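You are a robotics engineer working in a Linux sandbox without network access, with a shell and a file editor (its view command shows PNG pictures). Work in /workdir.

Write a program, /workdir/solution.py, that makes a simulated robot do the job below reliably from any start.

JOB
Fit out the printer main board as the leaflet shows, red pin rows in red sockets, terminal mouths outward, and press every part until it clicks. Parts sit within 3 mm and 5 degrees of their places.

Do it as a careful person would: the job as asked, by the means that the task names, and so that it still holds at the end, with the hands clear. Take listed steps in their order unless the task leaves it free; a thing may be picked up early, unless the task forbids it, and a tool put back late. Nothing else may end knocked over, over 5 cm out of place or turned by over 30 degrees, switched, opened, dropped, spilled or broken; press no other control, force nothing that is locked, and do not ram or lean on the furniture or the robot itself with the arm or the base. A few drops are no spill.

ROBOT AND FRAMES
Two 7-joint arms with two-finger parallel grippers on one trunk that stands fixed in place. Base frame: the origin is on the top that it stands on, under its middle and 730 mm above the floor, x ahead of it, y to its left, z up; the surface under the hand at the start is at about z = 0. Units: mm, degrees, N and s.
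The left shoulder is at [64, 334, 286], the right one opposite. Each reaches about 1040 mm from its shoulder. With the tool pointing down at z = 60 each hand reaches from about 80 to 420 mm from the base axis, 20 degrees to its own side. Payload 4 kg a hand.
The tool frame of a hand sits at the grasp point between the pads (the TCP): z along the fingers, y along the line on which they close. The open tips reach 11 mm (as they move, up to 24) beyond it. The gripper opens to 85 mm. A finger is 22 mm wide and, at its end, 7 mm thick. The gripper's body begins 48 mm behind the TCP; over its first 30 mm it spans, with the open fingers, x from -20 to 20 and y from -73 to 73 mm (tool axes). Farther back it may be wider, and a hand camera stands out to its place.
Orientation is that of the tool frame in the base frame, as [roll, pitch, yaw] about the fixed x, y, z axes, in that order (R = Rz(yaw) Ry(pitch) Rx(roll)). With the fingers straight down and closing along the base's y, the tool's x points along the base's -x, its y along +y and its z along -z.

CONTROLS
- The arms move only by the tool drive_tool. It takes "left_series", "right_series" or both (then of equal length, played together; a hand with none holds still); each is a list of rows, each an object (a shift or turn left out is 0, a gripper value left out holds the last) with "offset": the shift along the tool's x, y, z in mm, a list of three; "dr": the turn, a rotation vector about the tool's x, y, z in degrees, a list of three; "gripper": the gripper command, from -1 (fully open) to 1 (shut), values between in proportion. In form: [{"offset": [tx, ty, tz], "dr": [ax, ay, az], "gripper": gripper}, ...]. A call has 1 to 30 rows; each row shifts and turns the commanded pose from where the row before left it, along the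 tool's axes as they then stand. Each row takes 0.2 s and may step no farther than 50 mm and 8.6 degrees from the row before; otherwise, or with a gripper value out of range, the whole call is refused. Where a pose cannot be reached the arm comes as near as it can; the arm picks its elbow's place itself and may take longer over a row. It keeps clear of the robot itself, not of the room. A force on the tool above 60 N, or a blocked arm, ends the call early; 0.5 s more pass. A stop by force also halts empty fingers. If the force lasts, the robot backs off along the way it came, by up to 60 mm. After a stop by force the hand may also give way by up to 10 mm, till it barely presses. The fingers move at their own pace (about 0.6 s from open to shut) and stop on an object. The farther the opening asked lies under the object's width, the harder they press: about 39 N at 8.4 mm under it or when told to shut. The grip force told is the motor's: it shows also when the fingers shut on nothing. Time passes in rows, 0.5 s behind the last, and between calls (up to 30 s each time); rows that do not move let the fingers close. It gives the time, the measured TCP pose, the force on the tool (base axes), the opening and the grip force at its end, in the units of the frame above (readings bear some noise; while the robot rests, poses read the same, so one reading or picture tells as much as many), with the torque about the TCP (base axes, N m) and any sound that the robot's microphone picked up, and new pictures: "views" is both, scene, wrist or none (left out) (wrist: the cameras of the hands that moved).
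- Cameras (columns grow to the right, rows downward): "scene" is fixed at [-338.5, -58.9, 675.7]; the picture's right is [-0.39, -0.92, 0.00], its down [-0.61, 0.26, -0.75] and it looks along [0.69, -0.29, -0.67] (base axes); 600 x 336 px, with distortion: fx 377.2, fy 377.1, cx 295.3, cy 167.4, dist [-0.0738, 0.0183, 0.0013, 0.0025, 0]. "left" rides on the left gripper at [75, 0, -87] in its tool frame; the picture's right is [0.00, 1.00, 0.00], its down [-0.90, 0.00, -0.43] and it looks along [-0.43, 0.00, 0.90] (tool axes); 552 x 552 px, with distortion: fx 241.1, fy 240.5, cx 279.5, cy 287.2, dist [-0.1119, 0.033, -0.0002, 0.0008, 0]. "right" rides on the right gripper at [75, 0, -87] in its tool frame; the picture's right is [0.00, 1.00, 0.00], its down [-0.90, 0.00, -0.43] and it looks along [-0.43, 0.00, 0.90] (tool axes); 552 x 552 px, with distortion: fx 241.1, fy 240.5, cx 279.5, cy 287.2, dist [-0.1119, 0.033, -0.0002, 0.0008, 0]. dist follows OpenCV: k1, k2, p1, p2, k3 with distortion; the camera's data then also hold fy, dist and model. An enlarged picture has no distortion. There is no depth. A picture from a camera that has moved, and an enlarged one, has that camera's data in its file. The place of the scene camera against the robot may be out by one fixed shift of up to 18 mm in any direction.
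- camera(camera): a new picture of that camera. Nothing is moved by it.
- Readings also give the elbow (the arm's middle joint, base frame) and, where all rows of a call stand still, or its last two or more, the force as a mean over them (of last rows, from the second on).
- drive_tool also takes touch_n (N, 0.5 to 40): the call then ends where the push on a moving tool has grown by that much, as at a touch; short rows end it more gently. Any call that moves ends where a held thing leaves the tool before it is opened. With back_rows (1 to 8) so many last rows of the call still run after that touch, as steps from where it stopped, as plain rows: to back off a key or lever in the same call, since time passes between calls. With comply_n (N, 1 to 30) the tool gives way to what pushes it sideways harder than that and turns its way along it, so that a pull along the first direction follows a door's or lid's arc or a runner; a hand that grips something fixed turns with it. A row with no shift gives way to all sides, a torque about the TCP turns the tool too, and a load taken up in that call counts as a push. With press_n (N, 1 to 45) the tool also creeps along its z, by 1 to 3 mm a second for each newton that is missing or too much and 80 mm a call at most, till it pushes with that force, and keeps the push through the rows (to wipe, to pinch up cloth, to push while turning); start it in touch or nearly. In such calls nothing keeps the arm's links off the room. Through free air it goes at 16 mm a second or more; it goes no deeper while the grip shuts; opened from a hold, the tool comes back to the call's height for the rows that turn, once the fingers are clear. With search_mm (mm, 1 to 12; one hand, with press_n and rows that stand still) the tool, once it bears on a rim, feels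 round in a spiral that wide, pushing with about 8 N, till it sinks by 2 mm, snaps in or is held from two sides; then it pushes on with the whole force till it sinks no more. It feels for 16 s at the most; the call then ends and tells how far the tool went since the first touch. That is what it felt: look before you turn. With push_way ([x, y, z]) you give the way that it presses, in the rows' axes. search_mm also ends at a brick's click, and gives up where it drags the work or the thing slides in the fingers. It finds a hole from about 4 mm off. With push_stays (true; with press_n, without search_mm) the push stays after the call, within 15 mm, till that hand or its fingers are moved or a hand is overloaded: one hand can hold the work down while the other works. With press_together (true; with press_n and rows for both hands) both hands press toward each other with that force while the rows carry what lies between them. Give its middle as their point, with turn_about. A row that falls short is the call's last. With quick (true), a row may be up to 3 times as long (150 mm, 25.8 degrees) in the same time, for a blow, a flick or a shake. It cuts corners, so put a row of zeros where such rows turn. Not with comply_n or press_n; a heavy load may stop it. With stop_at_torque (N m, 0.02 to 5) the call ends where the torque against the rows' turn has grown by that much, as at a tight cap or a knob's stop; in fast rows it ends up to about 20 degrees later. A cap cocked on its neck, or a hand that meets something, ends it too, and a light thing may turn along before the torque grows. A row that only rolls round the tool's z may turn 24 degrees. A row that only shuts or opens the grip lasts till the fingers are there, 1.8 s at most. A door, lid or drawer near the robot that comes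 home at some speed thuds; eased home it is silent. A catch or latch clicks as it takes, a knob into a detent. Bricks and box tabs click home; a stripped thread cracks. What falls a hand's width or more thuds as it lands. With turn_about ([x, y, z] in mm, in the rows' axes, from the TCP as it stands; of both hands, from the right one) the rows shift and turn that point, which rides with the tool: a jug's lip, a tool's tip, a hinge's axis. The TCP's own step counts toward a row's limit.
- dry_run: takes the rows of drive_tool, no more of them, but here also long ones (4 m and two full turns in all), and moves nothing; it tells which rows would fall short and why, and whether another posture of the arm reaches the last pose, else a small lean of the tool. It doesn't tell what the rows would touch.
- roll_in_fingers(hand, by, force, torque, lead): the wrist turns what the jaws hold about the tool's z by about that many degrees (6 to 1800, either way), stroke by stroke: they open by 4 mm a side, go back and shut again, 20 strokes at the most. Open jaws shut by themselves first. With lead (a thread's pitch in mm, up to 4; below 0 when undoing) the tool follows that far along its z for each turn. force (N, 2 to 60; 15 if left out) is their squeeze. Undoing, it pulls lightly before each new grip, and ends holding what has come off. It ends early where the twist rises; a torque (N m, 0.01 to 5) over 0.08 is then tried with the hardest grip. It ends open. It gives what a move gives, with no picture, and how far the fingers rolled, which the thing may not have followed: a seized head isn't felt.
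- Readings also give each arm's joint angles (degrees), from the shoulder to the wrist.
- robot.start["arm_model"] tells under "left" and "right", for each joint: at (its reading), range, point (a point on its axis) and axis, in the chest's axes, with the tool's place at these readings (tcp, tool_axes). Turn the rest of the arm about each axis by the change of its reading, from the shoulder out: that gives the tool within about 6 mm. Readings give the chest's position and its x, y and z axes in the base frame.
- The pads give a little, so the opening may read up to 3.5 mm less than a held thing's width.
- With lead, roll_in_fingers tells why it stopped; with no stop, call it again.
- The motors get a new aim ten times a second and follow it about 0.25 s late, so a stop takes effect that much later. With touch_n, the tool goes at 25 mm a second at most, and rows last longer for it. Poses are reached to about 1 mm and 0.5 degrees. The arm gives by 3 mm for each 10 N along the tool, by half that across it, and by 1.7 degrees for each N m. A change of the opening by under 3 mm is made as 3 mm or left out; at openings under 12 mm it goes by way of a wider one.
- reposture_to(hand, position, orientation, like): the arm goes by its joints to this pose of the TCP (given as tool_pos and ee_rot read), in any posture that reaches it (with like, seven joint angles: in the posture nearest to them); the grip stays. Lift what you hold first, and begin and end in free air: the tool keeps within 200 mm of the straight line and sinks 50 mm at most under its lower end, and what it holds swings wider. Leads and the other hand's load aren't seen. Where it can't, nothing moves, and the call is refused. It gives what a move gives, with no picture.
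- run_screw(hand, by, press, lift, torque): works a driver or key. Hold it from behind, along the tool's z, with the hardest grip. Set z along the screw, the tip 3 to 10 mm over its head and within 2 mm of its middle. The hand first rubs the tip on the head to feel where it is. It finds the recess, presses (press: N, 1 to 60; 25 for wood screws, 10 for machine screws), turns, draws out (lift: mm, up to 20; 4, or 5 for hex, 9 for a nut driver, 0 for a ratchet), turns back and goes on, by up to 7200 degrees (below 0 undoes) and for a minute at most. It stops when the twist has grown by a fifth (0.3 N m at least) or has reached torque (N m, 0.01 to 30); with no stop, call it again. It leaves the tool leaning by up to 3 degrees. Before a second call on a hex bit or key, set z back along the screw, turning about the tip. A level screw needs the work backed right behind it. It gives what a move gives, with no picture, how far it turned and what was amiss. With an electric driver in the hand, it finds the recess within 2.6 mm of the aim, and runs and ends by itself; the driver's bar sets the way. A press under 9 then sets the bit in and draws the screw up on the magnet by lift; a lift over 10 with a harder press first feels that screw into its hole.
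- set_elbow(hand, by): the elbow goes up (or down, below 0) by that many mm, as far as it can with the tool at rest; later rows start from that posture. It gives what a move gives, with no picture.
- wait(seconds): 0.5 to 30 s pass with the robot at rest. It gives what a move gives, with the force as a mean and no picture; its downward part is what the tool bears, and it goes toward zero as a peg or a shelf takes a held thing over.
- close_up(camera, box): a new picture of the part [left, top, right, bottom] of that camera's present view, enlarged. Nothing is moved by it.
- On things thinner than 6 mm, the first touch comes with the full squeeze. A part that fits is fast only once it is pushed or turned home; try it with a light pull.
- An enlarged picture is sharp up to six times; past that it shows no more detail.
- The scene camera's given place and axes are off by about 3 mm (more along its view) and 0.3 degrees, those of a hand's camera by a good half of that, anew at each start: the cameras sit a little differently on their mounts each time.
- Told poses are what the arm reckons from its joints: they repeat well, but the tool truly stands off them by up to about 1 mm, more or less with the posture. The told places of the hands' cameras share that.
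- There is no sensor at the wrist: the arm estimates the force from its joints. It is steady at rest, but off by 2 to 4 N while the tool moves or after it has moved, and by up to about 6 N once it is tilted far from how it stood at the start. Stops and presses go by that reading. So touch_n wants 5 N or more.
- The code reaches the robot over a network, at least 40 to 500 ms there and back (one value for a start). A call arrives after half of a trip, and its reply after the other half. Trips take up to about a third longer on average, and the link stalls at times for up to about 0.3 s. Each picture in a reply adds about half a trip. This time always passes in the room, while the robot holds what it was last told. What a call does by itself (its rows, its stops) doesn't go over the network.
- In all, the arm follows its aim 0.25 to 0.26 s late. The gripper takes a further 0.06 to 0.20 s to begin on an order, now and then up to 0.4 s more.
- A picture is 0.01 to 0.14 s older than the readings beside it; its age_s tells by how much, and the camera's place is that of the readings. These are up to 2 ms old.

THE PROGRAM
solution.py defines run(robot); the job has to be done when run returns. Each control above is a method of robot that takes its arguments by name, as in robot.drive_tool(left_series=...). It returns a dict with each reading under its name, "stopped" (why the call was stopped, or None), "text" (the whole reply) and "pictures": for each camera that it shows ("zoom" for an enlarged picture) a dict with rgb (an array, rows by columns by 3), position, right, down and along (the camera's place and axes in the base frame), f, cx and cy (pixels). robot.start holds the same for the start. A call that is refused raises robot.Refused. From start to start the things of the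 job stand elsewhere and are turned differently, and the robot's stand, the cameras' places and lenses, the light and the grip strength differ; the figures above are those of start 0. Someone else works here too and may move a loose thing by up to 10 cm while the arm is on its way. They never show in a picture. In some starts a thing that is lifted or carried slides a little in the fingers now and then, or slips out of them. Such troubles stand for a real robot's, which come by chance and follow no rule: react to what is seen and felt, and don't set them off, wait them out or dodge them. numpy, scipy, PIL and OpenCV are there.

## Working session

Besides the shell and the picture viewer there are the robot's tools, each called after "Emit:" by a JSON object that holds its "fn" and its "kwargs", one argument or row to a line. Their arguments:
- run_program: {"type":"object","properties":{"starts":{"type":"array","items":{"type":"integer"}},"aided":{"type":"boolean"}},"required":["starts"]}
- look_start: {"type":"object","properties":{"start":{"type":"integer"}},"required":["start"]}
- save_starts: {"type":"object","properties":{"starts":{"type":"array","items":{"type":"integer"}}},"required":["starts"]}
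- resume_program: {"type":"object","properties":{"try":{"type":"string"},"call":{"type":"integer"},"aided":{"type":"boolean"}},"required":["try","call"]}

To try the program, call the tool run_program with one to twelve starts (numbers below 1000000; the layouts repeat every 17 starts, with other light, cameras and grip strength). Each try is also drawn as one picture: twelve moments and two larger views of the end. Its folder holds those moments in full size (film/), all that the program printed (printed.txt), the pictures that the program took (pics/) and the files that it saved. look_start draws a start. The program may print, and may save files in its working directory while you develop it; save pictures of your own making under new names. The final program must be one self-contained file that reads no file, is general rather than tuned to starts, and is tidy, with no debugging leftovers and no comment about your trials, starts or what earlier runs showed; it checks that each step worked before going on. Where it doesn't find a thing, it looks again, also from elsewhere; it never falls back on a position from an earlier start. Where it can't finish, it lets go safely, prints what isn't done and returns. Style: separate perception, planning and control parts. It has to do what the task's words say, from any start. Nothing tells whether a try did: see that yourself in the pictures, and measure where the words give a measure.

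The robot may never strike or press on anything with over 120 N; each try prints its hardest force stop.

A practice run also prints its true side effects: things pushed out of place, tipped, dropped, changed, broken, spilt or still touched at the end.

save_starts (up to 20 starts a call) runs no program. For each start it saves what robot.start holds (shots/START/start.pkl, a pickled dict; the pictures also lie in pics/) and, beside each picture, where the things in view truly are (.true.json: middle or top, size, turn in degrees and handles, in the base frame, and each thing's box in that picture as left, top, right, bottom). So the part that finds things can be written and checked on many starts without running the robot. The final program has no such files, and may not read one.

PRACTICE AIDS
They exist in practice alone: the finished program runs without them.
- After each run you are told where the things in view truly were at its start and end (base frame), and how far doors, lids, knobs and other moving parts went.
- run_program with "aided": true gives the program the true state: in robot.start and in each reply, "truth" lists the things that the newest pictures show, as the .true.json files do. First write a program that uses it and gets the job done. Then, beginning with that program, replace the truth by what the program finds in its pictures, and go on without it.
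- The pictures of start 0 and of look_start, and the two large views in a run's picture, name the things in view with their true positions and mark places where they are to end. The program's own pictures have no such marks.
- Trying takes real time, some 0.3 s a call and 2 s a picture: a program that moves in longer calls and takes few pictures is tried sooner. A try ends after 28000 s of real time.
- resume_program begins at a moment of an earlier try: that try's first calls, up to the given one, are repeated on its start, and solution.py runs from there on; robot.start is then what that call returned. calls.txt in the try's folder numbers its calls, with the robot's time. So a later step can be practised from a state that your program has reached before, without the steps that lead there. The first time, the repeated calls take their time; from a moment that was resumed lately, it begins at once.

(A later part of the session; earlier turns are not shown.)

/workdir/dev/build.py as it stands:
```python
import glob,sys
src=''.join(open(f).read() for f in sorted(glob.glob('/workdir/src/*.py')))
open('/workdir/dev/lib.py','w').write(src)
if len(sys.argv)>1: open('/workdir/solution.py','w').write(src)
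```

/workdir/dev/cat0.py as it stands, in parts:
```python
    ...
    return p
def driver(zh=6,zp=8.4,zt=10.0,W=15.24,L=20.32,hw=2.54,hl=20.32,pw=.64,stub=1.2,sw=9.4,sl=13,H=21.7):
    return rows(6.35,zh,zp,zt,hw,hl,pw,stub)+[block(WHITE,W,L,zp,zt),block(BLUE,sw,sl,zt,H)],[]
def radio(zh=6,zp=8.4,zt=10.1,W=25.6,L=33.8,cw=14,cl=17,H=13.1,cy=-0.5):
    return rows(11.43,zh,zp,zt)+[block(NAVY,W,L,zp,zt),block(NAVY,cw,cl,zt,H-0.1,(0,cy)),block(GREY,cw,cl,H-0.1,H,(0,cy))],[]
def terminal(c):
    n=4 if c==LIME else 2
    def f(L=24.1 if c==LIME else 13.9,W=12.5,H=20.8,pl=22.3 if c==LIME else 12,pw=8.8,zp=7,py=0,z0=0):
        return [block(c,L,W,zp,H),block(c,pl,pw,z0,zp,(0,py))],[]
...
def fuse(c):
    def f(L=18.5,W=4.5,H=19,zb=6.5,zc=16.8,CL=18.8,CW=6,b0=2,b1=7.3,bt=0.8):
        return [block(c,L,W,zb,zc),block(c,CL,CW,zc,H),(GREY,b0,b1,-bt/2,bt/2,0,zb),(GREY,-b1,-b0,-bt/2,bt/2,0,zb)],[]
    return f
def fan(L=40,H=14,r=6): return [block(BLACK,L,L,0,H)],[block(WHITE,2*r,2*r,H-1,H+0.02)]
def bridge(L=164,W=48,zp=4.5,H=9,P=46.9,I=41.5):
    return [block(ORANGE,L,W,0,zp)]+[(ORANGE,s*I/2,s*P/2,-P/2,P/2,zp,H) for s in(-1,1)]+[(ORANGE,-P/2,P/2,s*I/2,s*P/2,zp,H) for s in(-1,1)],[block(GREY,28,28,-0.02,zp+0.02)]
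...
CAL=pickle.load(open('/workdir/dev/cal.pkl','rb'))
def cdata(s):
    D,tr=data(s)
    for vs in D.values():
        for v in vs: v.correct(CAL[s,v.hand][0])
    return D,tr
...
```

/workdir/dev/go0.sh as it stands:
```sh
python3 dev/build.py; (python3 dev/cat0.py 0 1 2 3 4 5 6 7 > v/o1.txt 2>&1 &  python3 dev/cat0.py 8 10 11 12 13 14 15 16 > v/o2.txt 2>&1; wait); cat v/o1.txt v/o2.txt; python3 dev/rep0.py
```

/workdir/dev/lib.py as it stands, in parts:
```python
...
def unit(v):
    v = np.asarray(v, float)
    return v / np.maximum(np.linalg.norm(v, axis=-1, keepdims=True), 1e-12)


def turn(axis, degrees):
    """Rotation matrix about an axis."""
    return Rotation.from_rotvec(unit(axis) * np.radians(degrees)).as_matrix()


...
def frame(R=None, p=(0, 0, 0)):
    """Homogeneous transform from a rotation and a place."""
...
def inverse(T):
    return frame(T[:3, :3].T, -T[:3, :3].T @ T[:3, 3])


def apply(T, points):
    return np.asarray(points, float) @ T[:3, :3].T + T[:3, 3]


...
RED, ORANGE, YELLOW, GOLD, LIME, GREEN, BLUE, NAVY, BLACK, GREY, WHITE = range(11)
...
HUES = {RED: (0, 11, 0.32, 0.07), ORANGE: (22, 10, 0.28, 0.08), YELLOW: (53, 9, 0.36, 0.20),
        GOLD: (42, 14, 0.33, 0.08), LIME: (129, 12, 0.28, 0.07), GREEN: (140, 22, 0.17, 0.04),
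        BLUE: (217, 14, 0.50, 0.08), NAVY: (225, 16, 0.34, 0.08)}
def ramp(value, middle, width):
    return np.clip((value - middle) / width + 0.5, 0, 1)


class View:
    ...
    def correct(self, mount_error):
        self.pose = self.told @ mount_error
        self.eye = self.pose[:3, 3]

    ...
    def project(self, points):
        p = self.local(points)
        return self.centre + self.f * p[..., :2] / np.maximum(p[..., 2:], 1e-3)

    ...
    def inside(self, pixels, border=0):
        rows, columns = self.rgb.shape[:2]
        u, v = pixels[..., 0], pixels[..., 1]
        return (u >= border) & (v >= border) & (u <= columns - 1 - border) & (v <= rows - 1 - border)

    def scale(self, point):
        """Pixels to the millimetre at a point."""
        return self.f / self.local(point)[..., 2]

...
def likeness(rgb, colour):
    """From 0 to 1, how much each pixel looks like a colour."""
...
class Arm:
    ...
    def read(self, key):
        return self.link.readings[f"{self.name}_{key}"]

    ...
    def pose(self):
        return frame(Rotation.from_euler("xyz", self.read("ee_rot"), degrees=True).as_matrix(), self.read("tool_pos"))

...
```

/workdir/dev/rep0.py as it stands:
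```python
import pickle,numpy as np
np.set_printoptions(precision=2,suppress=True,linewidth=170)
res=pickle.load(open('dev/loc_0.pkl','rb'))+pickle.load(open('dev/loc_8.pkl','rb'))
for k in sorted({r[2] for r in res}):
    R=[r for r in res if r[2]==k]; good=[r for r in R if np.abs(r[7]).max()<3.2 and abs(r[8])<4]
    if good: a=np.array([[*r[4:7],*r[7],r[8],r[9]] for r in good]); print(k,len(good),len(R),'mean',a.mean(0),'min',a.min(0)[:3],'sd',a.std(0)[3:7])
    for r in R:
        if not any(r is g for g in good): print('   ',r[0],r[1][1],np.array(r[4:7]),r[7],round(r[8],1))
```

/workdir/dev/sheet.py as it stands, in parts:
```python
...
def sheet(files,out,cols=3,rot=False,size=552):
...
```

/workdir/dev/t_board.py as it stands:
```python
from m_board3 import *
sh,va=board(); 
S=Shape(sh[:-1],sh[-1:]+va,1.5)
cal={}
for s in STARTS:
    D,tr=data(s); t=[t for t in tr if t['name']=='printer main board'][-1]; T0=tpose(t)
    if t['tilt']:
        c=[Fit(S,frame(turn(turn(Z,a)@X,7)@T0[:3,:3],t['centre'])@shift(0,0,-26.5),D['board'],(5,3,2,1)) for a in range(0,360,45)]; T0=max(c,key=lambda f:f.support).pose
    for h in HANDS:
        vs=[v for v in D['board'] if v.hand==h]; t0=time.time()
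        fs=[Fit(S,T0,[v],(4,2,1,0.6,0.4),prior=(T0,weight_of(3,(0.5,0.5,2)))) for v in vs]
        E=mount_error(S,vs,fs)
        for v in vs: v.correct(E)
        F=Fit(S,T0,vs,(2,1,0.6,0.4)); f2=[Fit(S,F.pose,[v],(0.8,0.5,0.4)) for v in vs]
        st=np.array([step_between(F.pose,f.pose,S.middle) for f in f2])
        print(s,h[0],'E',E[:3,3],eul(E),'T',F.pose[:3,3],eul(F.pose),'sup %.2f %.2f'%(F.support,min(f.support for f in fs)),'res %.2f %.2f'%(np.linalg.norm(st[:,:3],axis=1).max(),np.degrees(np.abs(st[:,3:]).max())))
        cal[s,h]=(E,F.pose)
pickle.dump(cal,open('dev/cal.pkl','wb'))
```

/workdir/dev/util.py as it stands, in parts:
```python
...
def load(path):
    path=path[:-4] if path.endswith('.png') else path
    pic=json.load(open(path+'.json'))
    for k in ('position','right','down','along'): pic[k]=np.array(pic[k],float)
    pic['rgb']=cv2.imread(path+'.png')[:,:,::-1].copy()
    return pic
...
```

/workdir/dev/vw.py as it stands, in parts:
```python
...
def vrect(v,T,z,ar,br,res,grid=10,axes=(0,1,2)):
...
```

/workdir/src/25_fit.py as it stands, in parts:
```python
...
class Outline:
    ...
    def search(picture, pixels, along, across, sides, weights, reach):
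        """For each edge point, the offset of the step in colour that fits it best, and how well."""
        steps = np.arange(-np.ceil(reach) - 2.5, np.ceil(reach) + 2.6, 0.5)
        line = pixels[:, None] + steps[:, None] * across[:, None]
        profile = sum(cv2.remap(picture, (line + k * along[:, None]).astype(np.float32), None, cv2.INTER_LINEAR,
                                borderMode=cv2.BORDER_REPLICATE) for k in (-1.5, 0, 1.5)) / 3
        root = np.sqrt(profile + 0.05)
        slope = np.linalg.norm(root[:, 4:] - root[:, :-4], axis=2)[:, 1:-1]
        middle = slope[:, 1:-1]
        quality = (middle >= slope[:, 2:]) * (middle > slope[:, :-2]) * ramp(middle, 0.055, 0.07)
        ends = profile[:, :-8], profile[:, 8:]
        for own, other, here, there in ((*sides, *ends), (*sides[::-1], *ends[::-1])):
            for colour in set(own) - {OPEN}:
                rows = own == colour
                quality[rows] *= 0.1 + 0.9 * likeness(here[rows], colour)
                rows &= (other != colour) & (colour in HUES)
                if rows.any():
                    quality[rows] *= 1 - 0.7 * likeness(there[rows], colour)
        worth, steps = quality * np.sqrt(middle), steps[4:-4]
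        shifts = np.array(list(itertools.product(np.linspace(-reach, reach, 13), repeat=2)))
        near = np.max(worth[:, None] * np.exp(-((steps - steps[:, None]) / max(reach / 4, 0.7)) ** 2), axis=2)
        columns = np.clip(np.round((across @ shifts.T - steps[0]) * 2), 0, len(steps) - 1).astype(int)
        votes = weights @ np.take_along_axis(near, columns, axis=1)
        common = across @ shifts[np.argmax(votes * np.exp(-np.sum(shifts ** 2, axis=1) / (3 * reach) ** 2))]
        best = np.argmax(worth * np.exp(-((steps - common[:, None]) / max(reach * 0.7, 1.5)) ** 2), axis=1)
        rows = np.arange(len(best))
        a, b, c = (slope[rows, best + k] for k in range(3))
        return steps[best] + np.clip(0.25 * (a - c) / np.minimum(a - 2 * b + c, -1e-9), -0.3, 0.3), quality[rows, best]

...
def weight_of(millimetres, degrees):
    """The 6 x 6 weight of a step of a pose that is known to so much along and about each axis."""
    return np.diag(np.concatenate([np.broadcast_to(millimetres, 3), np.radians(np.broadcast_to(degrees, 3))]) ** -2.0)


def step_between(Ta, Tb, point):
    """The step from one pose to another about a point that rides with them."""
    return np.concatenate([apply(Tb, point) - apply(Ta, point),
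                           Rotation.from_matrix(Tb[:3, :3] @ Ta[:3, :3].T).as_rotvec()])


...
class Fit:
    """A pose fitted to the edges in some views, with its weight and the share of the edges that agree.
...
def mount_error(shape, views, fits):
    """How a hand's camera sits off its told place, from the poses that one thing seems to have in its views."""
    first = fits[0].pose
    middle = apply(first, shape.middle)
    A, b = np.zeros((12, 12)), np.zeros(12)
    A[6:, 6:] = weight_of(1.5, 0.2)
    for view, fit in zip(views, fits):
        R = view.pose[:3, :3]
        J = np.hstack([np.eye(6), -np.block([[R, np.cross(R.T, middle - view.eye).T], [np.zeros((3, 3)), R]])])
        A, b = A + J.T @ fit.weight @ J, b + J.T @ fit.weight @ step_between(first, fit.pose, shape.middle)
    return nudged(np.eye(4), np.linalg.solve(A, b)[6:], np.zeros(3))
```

View /workdir/v/a.png

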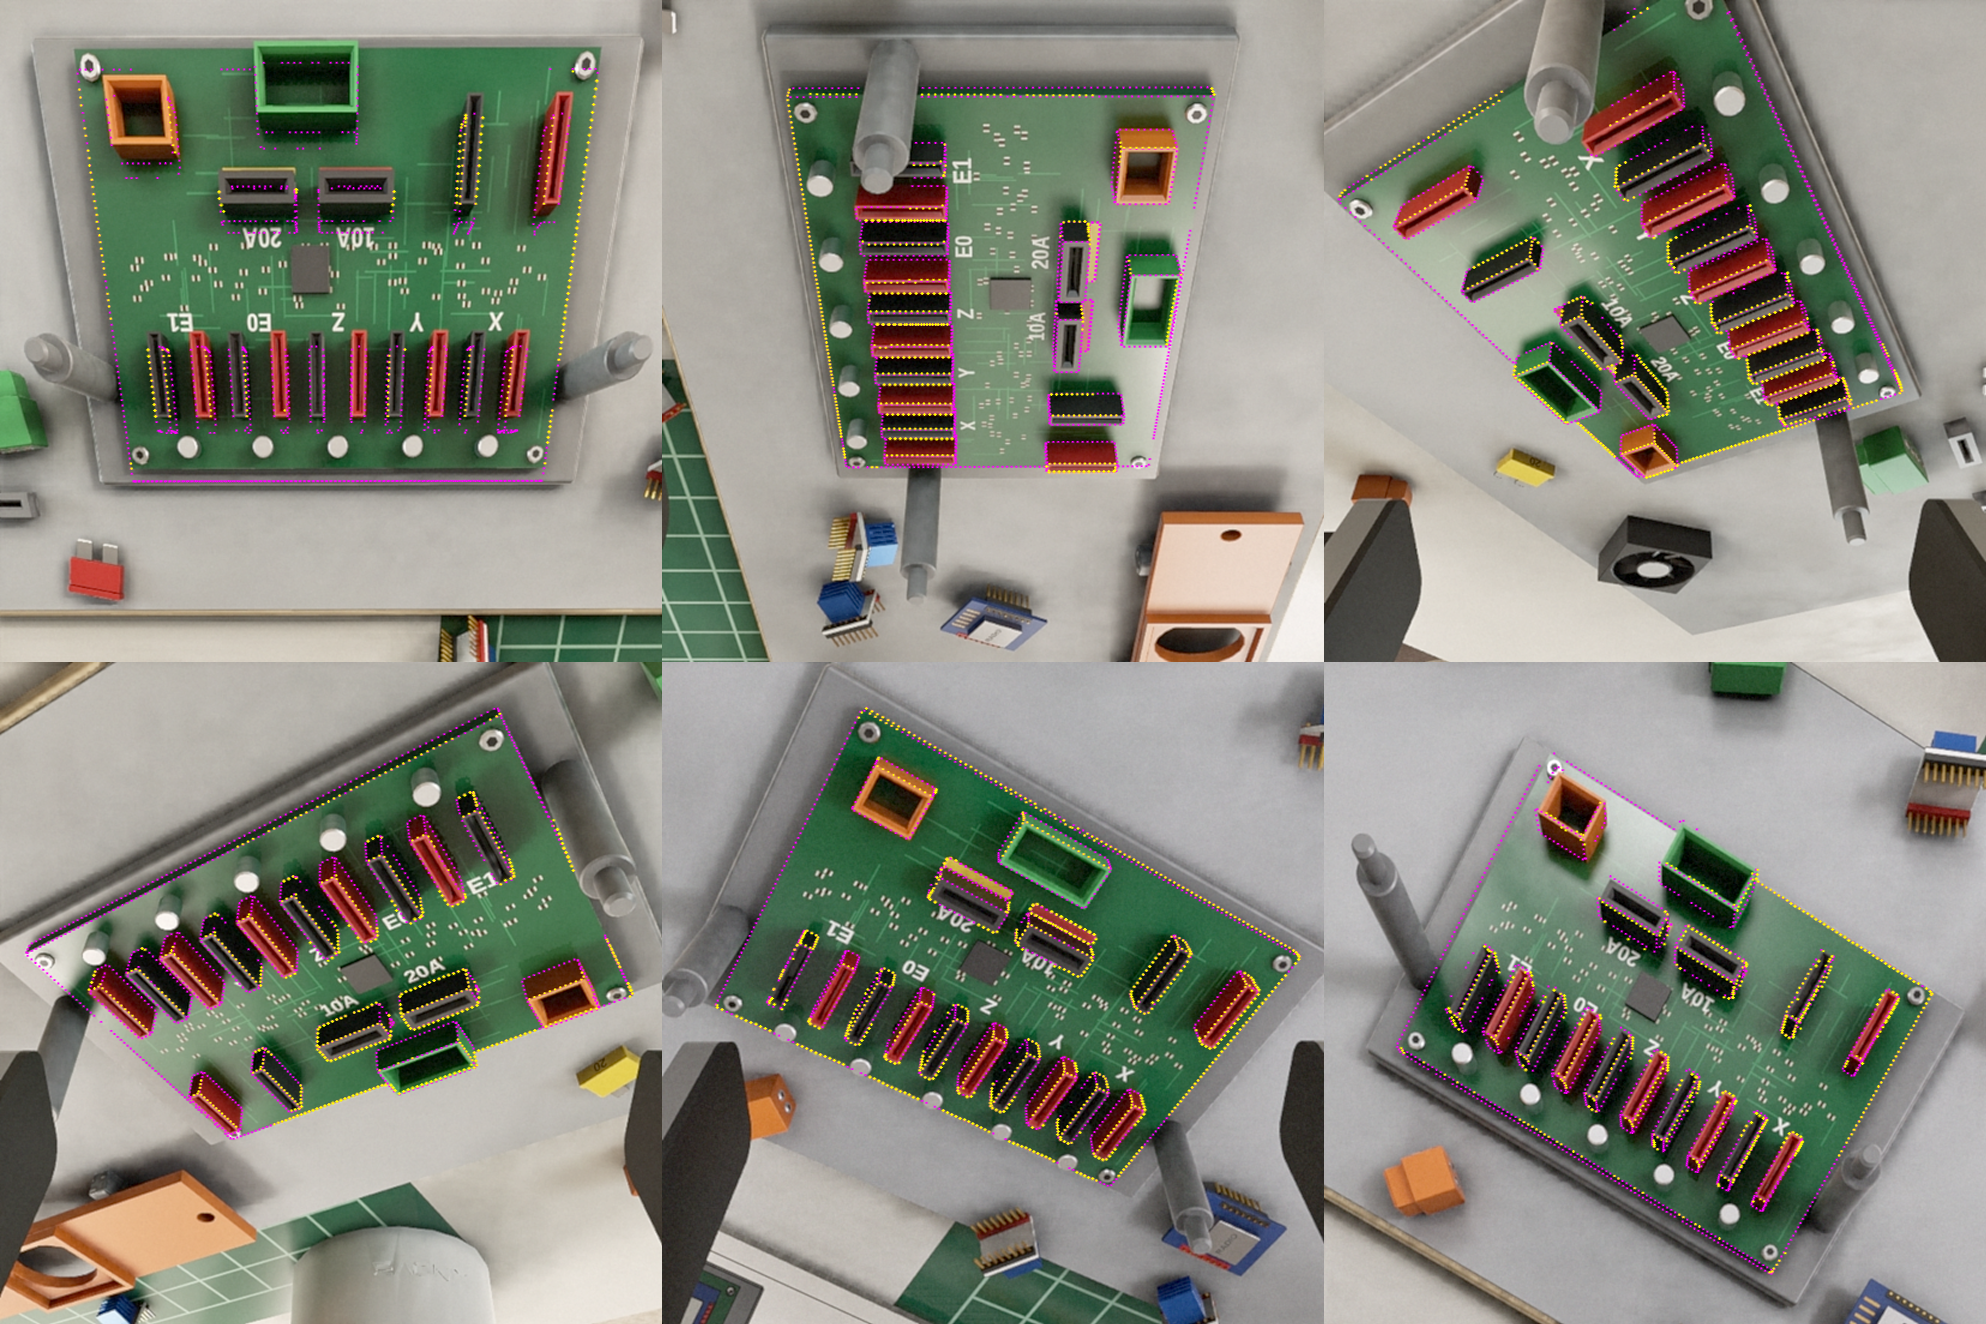

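```bash
cd /workdir && export OMP_NUM_THREADS=1 && python3 - <<'EOF'
s=open('src/25_fit.py').read()
s=s.replace('''                quality[rows] *= 0.1 + 0.9 * likeness(here[rows], colour)
''','''                doubt = 0.1 if colour in HUES and colour != GREEN else 0.4
                quality[rows] *= doubt + (1 - doubt) * likeness(here[rows], colour)
''')
s=s.replace('''    first = fits[0].pose
    middle = apply(first, shape.middle)
''','''    seeming = [view.told @ inverse(view.pose) @ fit.pose for view, fit in zip(views, fits)]
    middle = apply(seeming[0], shape.middle)
''').replace('''    for view, fit in zip(views, fits):
        R = view.pose''','''    for view, fit, T in zip(views, fits, seeming):
        R, weight = view.pose''').replace("R, weight = view.pose[:3, :3]","R, weight = view.pose[:3, :3], fit.weight * ramp(fit.support, 0.25, 0.15)").replace("A, b = A + J.T @ fit.weight @ J, b + J.T @ fit.weight @ step_between(first, fit.pose, shape.middle)","A, b = A + J.T @ weight @ J, b + J.T @ weight @ step_between(seeming[0], T, shape.middle)").replace("    A[6:, 6:] = weight_of(1.5, 0.2)","    A[:6, :6], A[6:, 6:] = weight_of(50, 20), weight_of(1.7, 0.2)")
open('src/25_fit.py','w').write(s)
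s=open('dev/t_board.py').read()
s=s.replace('''        fs=[Fit(S,T0,[v],(4,2,1,0.6,0.4),prior=(T0,weight_of(3,(0.5,0.5,2)))) for v in vs]
        E=mount_error(S,vs,fs)
        for v in vs: v.correct(E)
        F=Fit(S,T0,vs,(2,1,0.6,0.4));''','''        T1=T0
        for re in((7,4,2,1,0.6,0.4),(3,1.5,0.8,0.5,0.4)):
            fs=[Fit(S,T1,[v],re,prior=(T1,weight_of(5,(0.5,0.5,2)))) for v in vs]
            E=mount_error(S,vs,fs)
            for v in vs: v.correct(E)
            F=Fit(S,T1,vs,(3,1.5,0.8,0.4)); T1=F.pose
        pass;''')
open('dev/t_board.py','w').write(s)
s=open('dev/cat0.py').read()
s=s.replace("def f(L=18.5,W=4.5,H=19,zb=6.5,zc=16.8,CL=18.8,CW=6,b0=2,b1=7.3,bt=0.8)","def f(L=18.4,W=3.8,H=18.9,zb=6.6,zc=16.6,CL=18.8,CW=5.2,b0=1.95,b1=7.3,bt=0.6)")
s=s.replace("L=24.1 if c==LIME else 13.9,W=12.5,H=20.8,pl=22.3 if c==LIME else 12,pw=8.8,zp=7","L=24 if c==LIME else 13.8,W=12.65,H=20.5,pl=22.3 if c==LIME else 12.1,pw=9,zp=6.85")
s=s.replace("def driver(zh=6,zp=8.4,zt=10.0,W=15.24,L=20.32,hw=2.54,hl=20.32,pw=.64,stub=1.2,sw=9.4,sl=13,H=21.7)","def driver(zh=6,zp=8.5,zt=10.1,W=15.1,L=20.25,hw=2.4,hl=20.25,pw=.64,stub=1.35,sw=9.1,sl=12.95,H=22)")
s=s.replace("def radio(zh=6,zp=8.4,zt=10.1,W=25.6,L=33.8,cw=14,cl=17,H=13.1,cy=-0.5)","def radio(zh=6,zp=8.5,zt=10.1,W=25.7,L=33.75,cw=13.9,cl=16.9,H=13.15,cy=-0.5)")
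s=s.replace("def fan(L=40,H=14,r=6)","def fan(L=39.8,H=13.7,r=6)").replace("zp=4.5,H=9,P=46.9,I=41.5","zp=4.8,H=9,P=46.9,I=42")
open('dev/cat0.py','w').write(s)
EOF
python3 dev/build.py; python3 dev/t_board.py | cut -c1-150 | awk 'NR%3==0'; sed -i 's/<3.2/<2.5/' dev/rep0.py; bash dev/go0.sh
```

```text
1 l E [-2.7   0.07 -3.79] [ 0.   -0.11  0.04] T [ 261.95 -248.26   11.83] [  0.17   0.1  -44.99] sup 0.45 0.37 res 0.56 0.34
2 r E [ 0.63  0.35 -0.11] [-0.07  0.   -0.03] T [ 263.01 -249.31   12.91] [  0.05   0.01 -45.12] sup 0.56 0.48 res 0.21 0.10
4 l E [-0.35 -0.51 -0.11] [-0.09  0.06  0.09] T [ 257.6  -238.58   12.56] [  0.16  -0.04 -46.01] sup 0.40 0.29 res 0.30 0.17
5 r E [ 0.46  1.51 -0.87] [-0.1  -0.01  0.24] T [ 263.44 -249.09   13.33] [  0.11   0.06 -45.11] sup 0.44 0.40 res 0.50 0.23
7 l E [0.43 1.51 0.71] [-0.09  0.1  -0.02] T [ 270.97 -235.69   12.6 ] [  0.15  -0.09 -44.6 ] sup 0.51 0.43 res 0.17 0.23
8 r E [0. 0. 0.] [0. 0. 0.] T [ 262.7  -249.99   12.31] [  0.12   0.09 -44.96] sup 0.20 0.11 res 1.87 1.00
11 l E [ 0.03  0.13 -1.05] [ 0.07 -0.    0.09] T [ 279.35 -195.02   12.31] [ -0.06   0.04 132.52] sup 0.59 0.55 res 0.42 0.12
12 r E [ 0.08  0.67 -2.31] [-0.02 -0.07  0.26] T [ 262.38 -249.26   12.79] [ -0.11  -0.24 -45.05] sup 0.50 0.50 res 0.54 0.21
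14 l E [-0.68 -0.38  1.09] [0.07 0.04 0.07] T [ 299.03 -230.47   12.24] [  0.07  -0.24 -45.5 ] sup 0.56 0.52 res 0.44 0.13
15 r E [ 1.37 -1.47  1.55] [0.01 0.14 0.19] T [ 262.87 -248.48   12.58] [  0.11   0.05 -45.08] sup 0.53 0.49 res 0.33 0.10
bridge 17 17 mean [26912.07     0.91     0.77     0.47    -0.34    -0.21     0.61     1.54] min [22612.51     0.83     0.56] sd [0.63 0.67 0.45 0.32]
driver 78 81 mean [834.35   0.85   0.66   0.07  -0.18   0.62   0.18   2.15] min [237.48   0.65   0.21] sd [0.81 0.8  0.5  0.43]
    4 (-17.0, -148.0, 12.0) [-184.18    0.34    0.15] [1.1  0.83 2.93] 10.7
    7 (16.0, -179.0, 7.0) [-211.62    0.31    0.12] [-1.7  -3.49 -4.36] -4.6
    13 (60.0, -223.0, 11.0) [-502.52    0.32    0.12] [-3.97  0.57  2.74] -27.8
fan 14 16 mean [3119.6     0.96    0.71   -0.08   -0.23   -0.14    0.76    0.8 ] min [2739.56    0.9     0.41] sd [0.49 0.77 0.73 1.08]
    4 (260.0, -435.0, 15.0) [2874.58    0.92    0.31] [-0.79  1.5  -4.68] 155.8
    6 (357.0, -326.0, 19.0) [2866.64    0.91    0.4 ] [-1.71  1.65 -1.08] 158.2
green 14 16 mean [2001.97    0.93    0.67   -0.22   -0.27   -0.15    0.6     1.  ] min [1162.28    0.79    0.39] sd [0.68 0.49 0.78 1.23]
    8 (366.0, -305.0, 19.0) [1417.97    0.87    0.31] [ 0.68 -3.18 -0.48] 36.8
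    14 (374.0, -181.0, 19.0) [2090.52    0.97    0.47] [ 0.46 -1.37 -0.27] 4.8
orange 14 16 mean [1435.54    0.99    0.68   -0.05   -0.28   -0.34    0.59    0.88] min [1024.78    0.97    0.5 ] sd [0.44 0.53 0.78 0.91]
    8 (181.0, -398.0, 7.0) [1531.24    0.99    0.25] [ 0.25 -2.11 -2.88] -0.4
    13 (165.0, -344.0, 7.0) [1168.51    0.85    0.15] [6.52 4.87 4.25] 55.6
radio 14 16 mean [1536.49    0.83    0.67   -0.09   -0.02    0.03    0.18    2.24] min [605.24   0.69   0.53] sd [0.94 0.7  0.36 0.32]
    14 (198.0, -136.0, 19.0) [-844.04    0.01    0.  ] [-2.5   0.06 -2.1 ] 105.2
    16 (207.0, -177.0, 19.0) [-914.57    0.01    0.  ] [-1.81  1.52 -1.44] 90.0
red 17 17 mean [926.11   0.97   0.72   0.21  -0.51   0.64   0.18   1.62] min [813.81   0.9    0.43] sd [0.74 0.61 0.62 0.75]
yellow 16 16 mean [786.84   0.91   0.64  -0.12  -0.23   0.54  -0.05   1.76] min [517.62   0.79   0.44] sd [0.78 0.63 0.89 0.97]
```

```bash
cd /workdir && export OMP_NUM_THREADS=1 && cat > dev/dbg.py <<'EOF'
from cat0 import *
res=pickle.load(open('dev/loc_0.pkl','rb'))+pickle.load(open('dev/loc_8.pkl','rb'))
def get(s,k):
    r=[r for r in res if r[0]==s and r[2]==k][0]; D,tr=cdata(s); return r[3],D[r[1]]
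ims=[]
def face(T,vs,n):  # best view for a face normal n
    return max(vs,key=lambda v:unit(v.eye-T[:3,3])@(T[:3,:3]@n))
T,vs=get(2,'green')
sg=max((1,-1),key=lambda g:max(unit(v.eye-T[:3,3])@(T[:3,:3]@Y*g) for v in vs)); 
for sg in(1,-1): ims.append(vrect(face(T,vs,Y*sg),T,6.33*sg,(-15,15),(-4,26),0.06,5,(0,2,1)))
T,vs=get(0,'green'); print(T[:3,1]); ims.append(vrect(face(T,vs,Z),T,21,(-15,15),(-15,15),0.06,5))
T,vs=get(10,'fan'); ims.append(vrect(face(T,vs,Z),T,13.8,(-25,25),(-25,25),0.1,5))
T,vs=get(11,'bridge'); ims.append(vrect(face(T,vs,Z),T,4.8,(-30,30),(-30,30),0.12,5)); ims.append(vrect(face(T,vs,Z),T,4.8,(61,91),(-15,15),0.06,5))
D,tr=cdata(11); T=CAL[11,'left'][1]
for v in D['board'][:4]:
    d=apply(inverse(T),v.eye); print(d)
v=max(D['board'][:4],key=lambda v:abs(apply(inverse(T),v.eye)[1]-24)/apply(inverse(T),v.eye)[2])
for x in(-76,76): ims.append(vrect(v,T,24,(x-30,x+30),(0,60),0.12,5,(0,2,1)))
sheet(ims,'v/a.png',4,size=500)
EOF
python3 dev/dbg.py
```

```text
[ 0.01  0.01 -1.  ]
[ -4.78 109.87 209.1 ]
[168.06   7.85 217.15]
[   5.65 -123.05  163.2 ]
[-110.25   -4.37  208.4 ]
```

View /workdir/v/a.png

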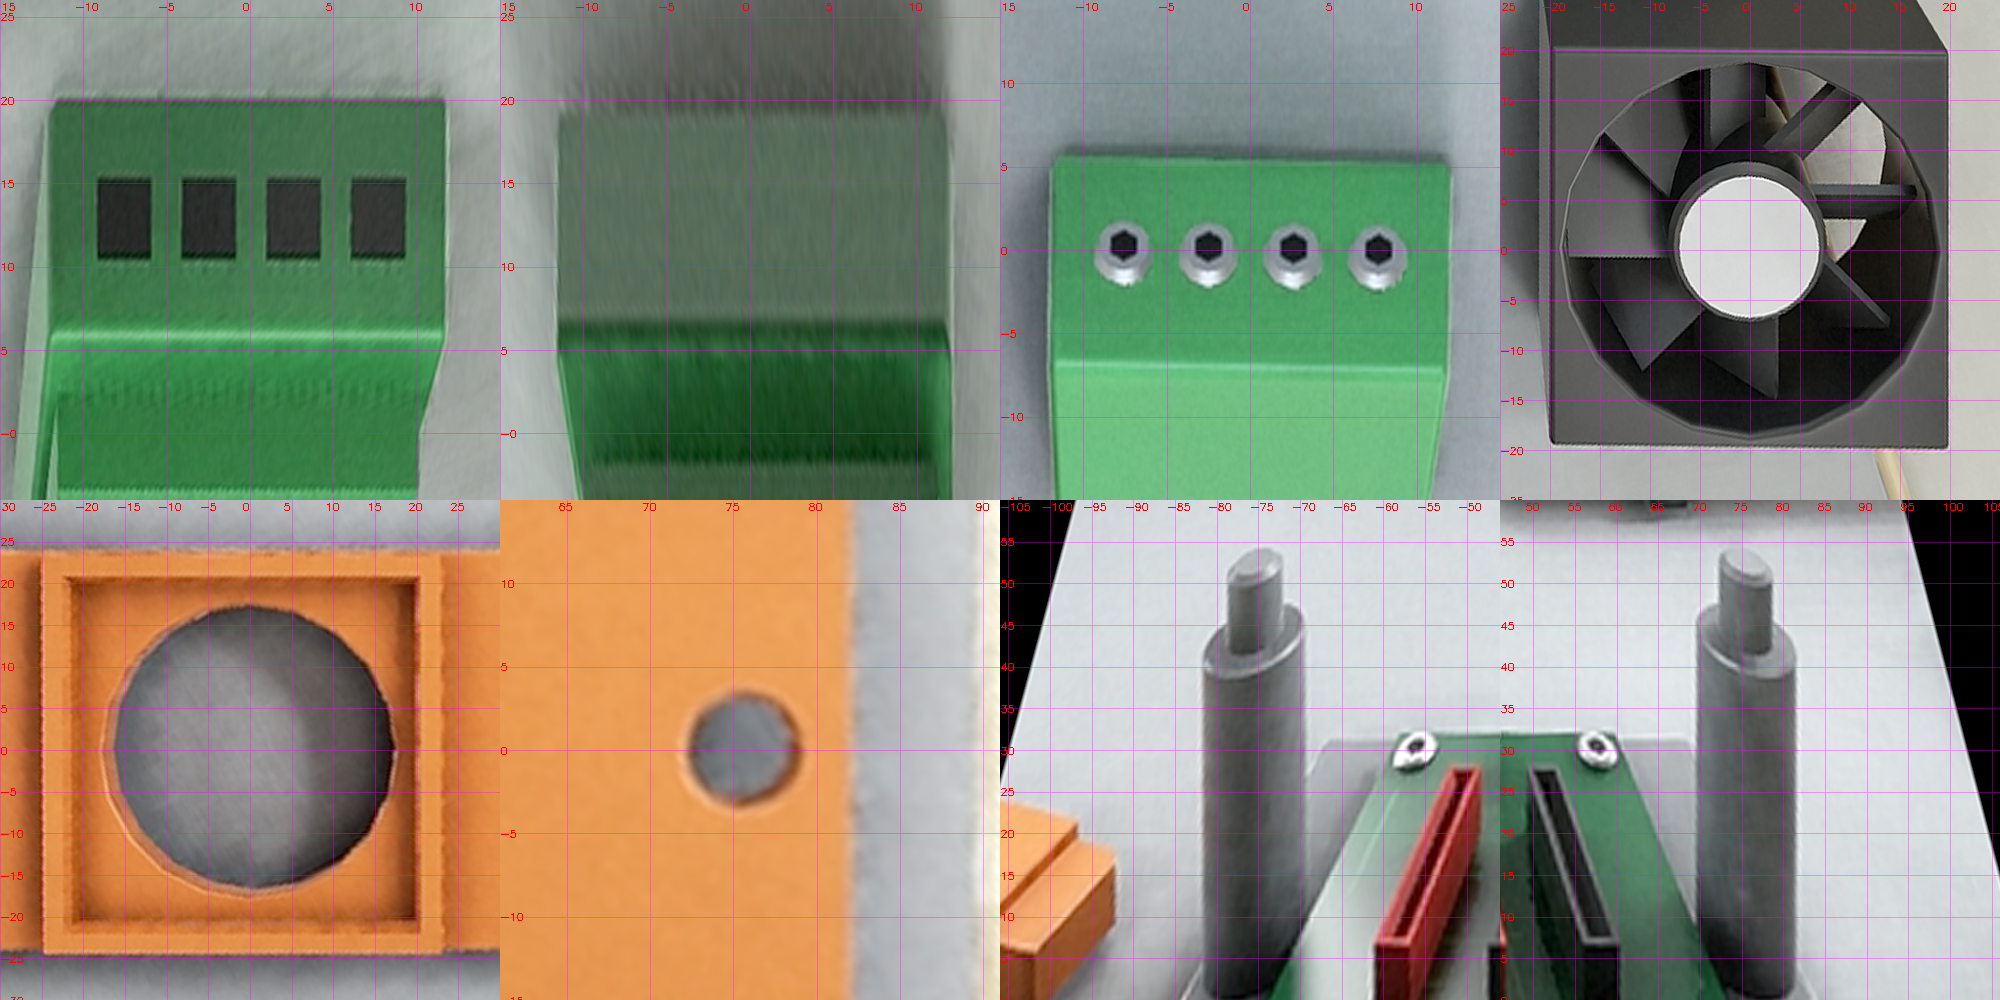

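```bash
cd /workdir && export OMP_NUM_THREADS=1 && cat > dev/dbg.py <<'EOF'
from cat0 import *
ims=[]
for s in (0,4,7,11,13,14):
    D,tr=cdata(s); t=[t for t in tr if t['name']=='small work board'][0]; T=frame(turn(Z,t['yaw']),[*t['centre'][:2],0]); print(s,apply(inverse(BENCH),t['centre']),t['yaw'])
    al=[v for vs in D.values() for v in vs]
    def best(p):
        P=apply(T,p); c=[v for v in al if v.inside(v.project(P+np.array([[40,40,0],[-40,-40,0],[40,-40,0],[-40,40,0]])),0).all()]
        return max(c,key=lambda v:v.scale(P)*unit(v.eye-P)[2]**4)
    a=vrect(best([130,80,20]),T,20,(80,190),(45,115),0.3,10); b=vrect(best([-166,-70,20]),T,21,(-265,-70),(-115,-45+25),0.4,10)
    ims.append(np.hstack([a[:233],b[:233]]))
cv2.imwrite('v/a.png',np.vstack([np.hstack(ims[i:i+2]) for i in(0,2,4)]))
EOF
python3 dev/dbg.py
```

```text
0 [349.31   0.    11.  ] -45.0
4 [338.7    2.12  11.  ] -46.0
7 [346.48  15.56  11.  ] -45.0
11 [350.02   0.71  11.  ] -45.0
13 [350.02   4.95  11.  ] -45.0
14 [360.62  38.18  11.  ] -45.0
```

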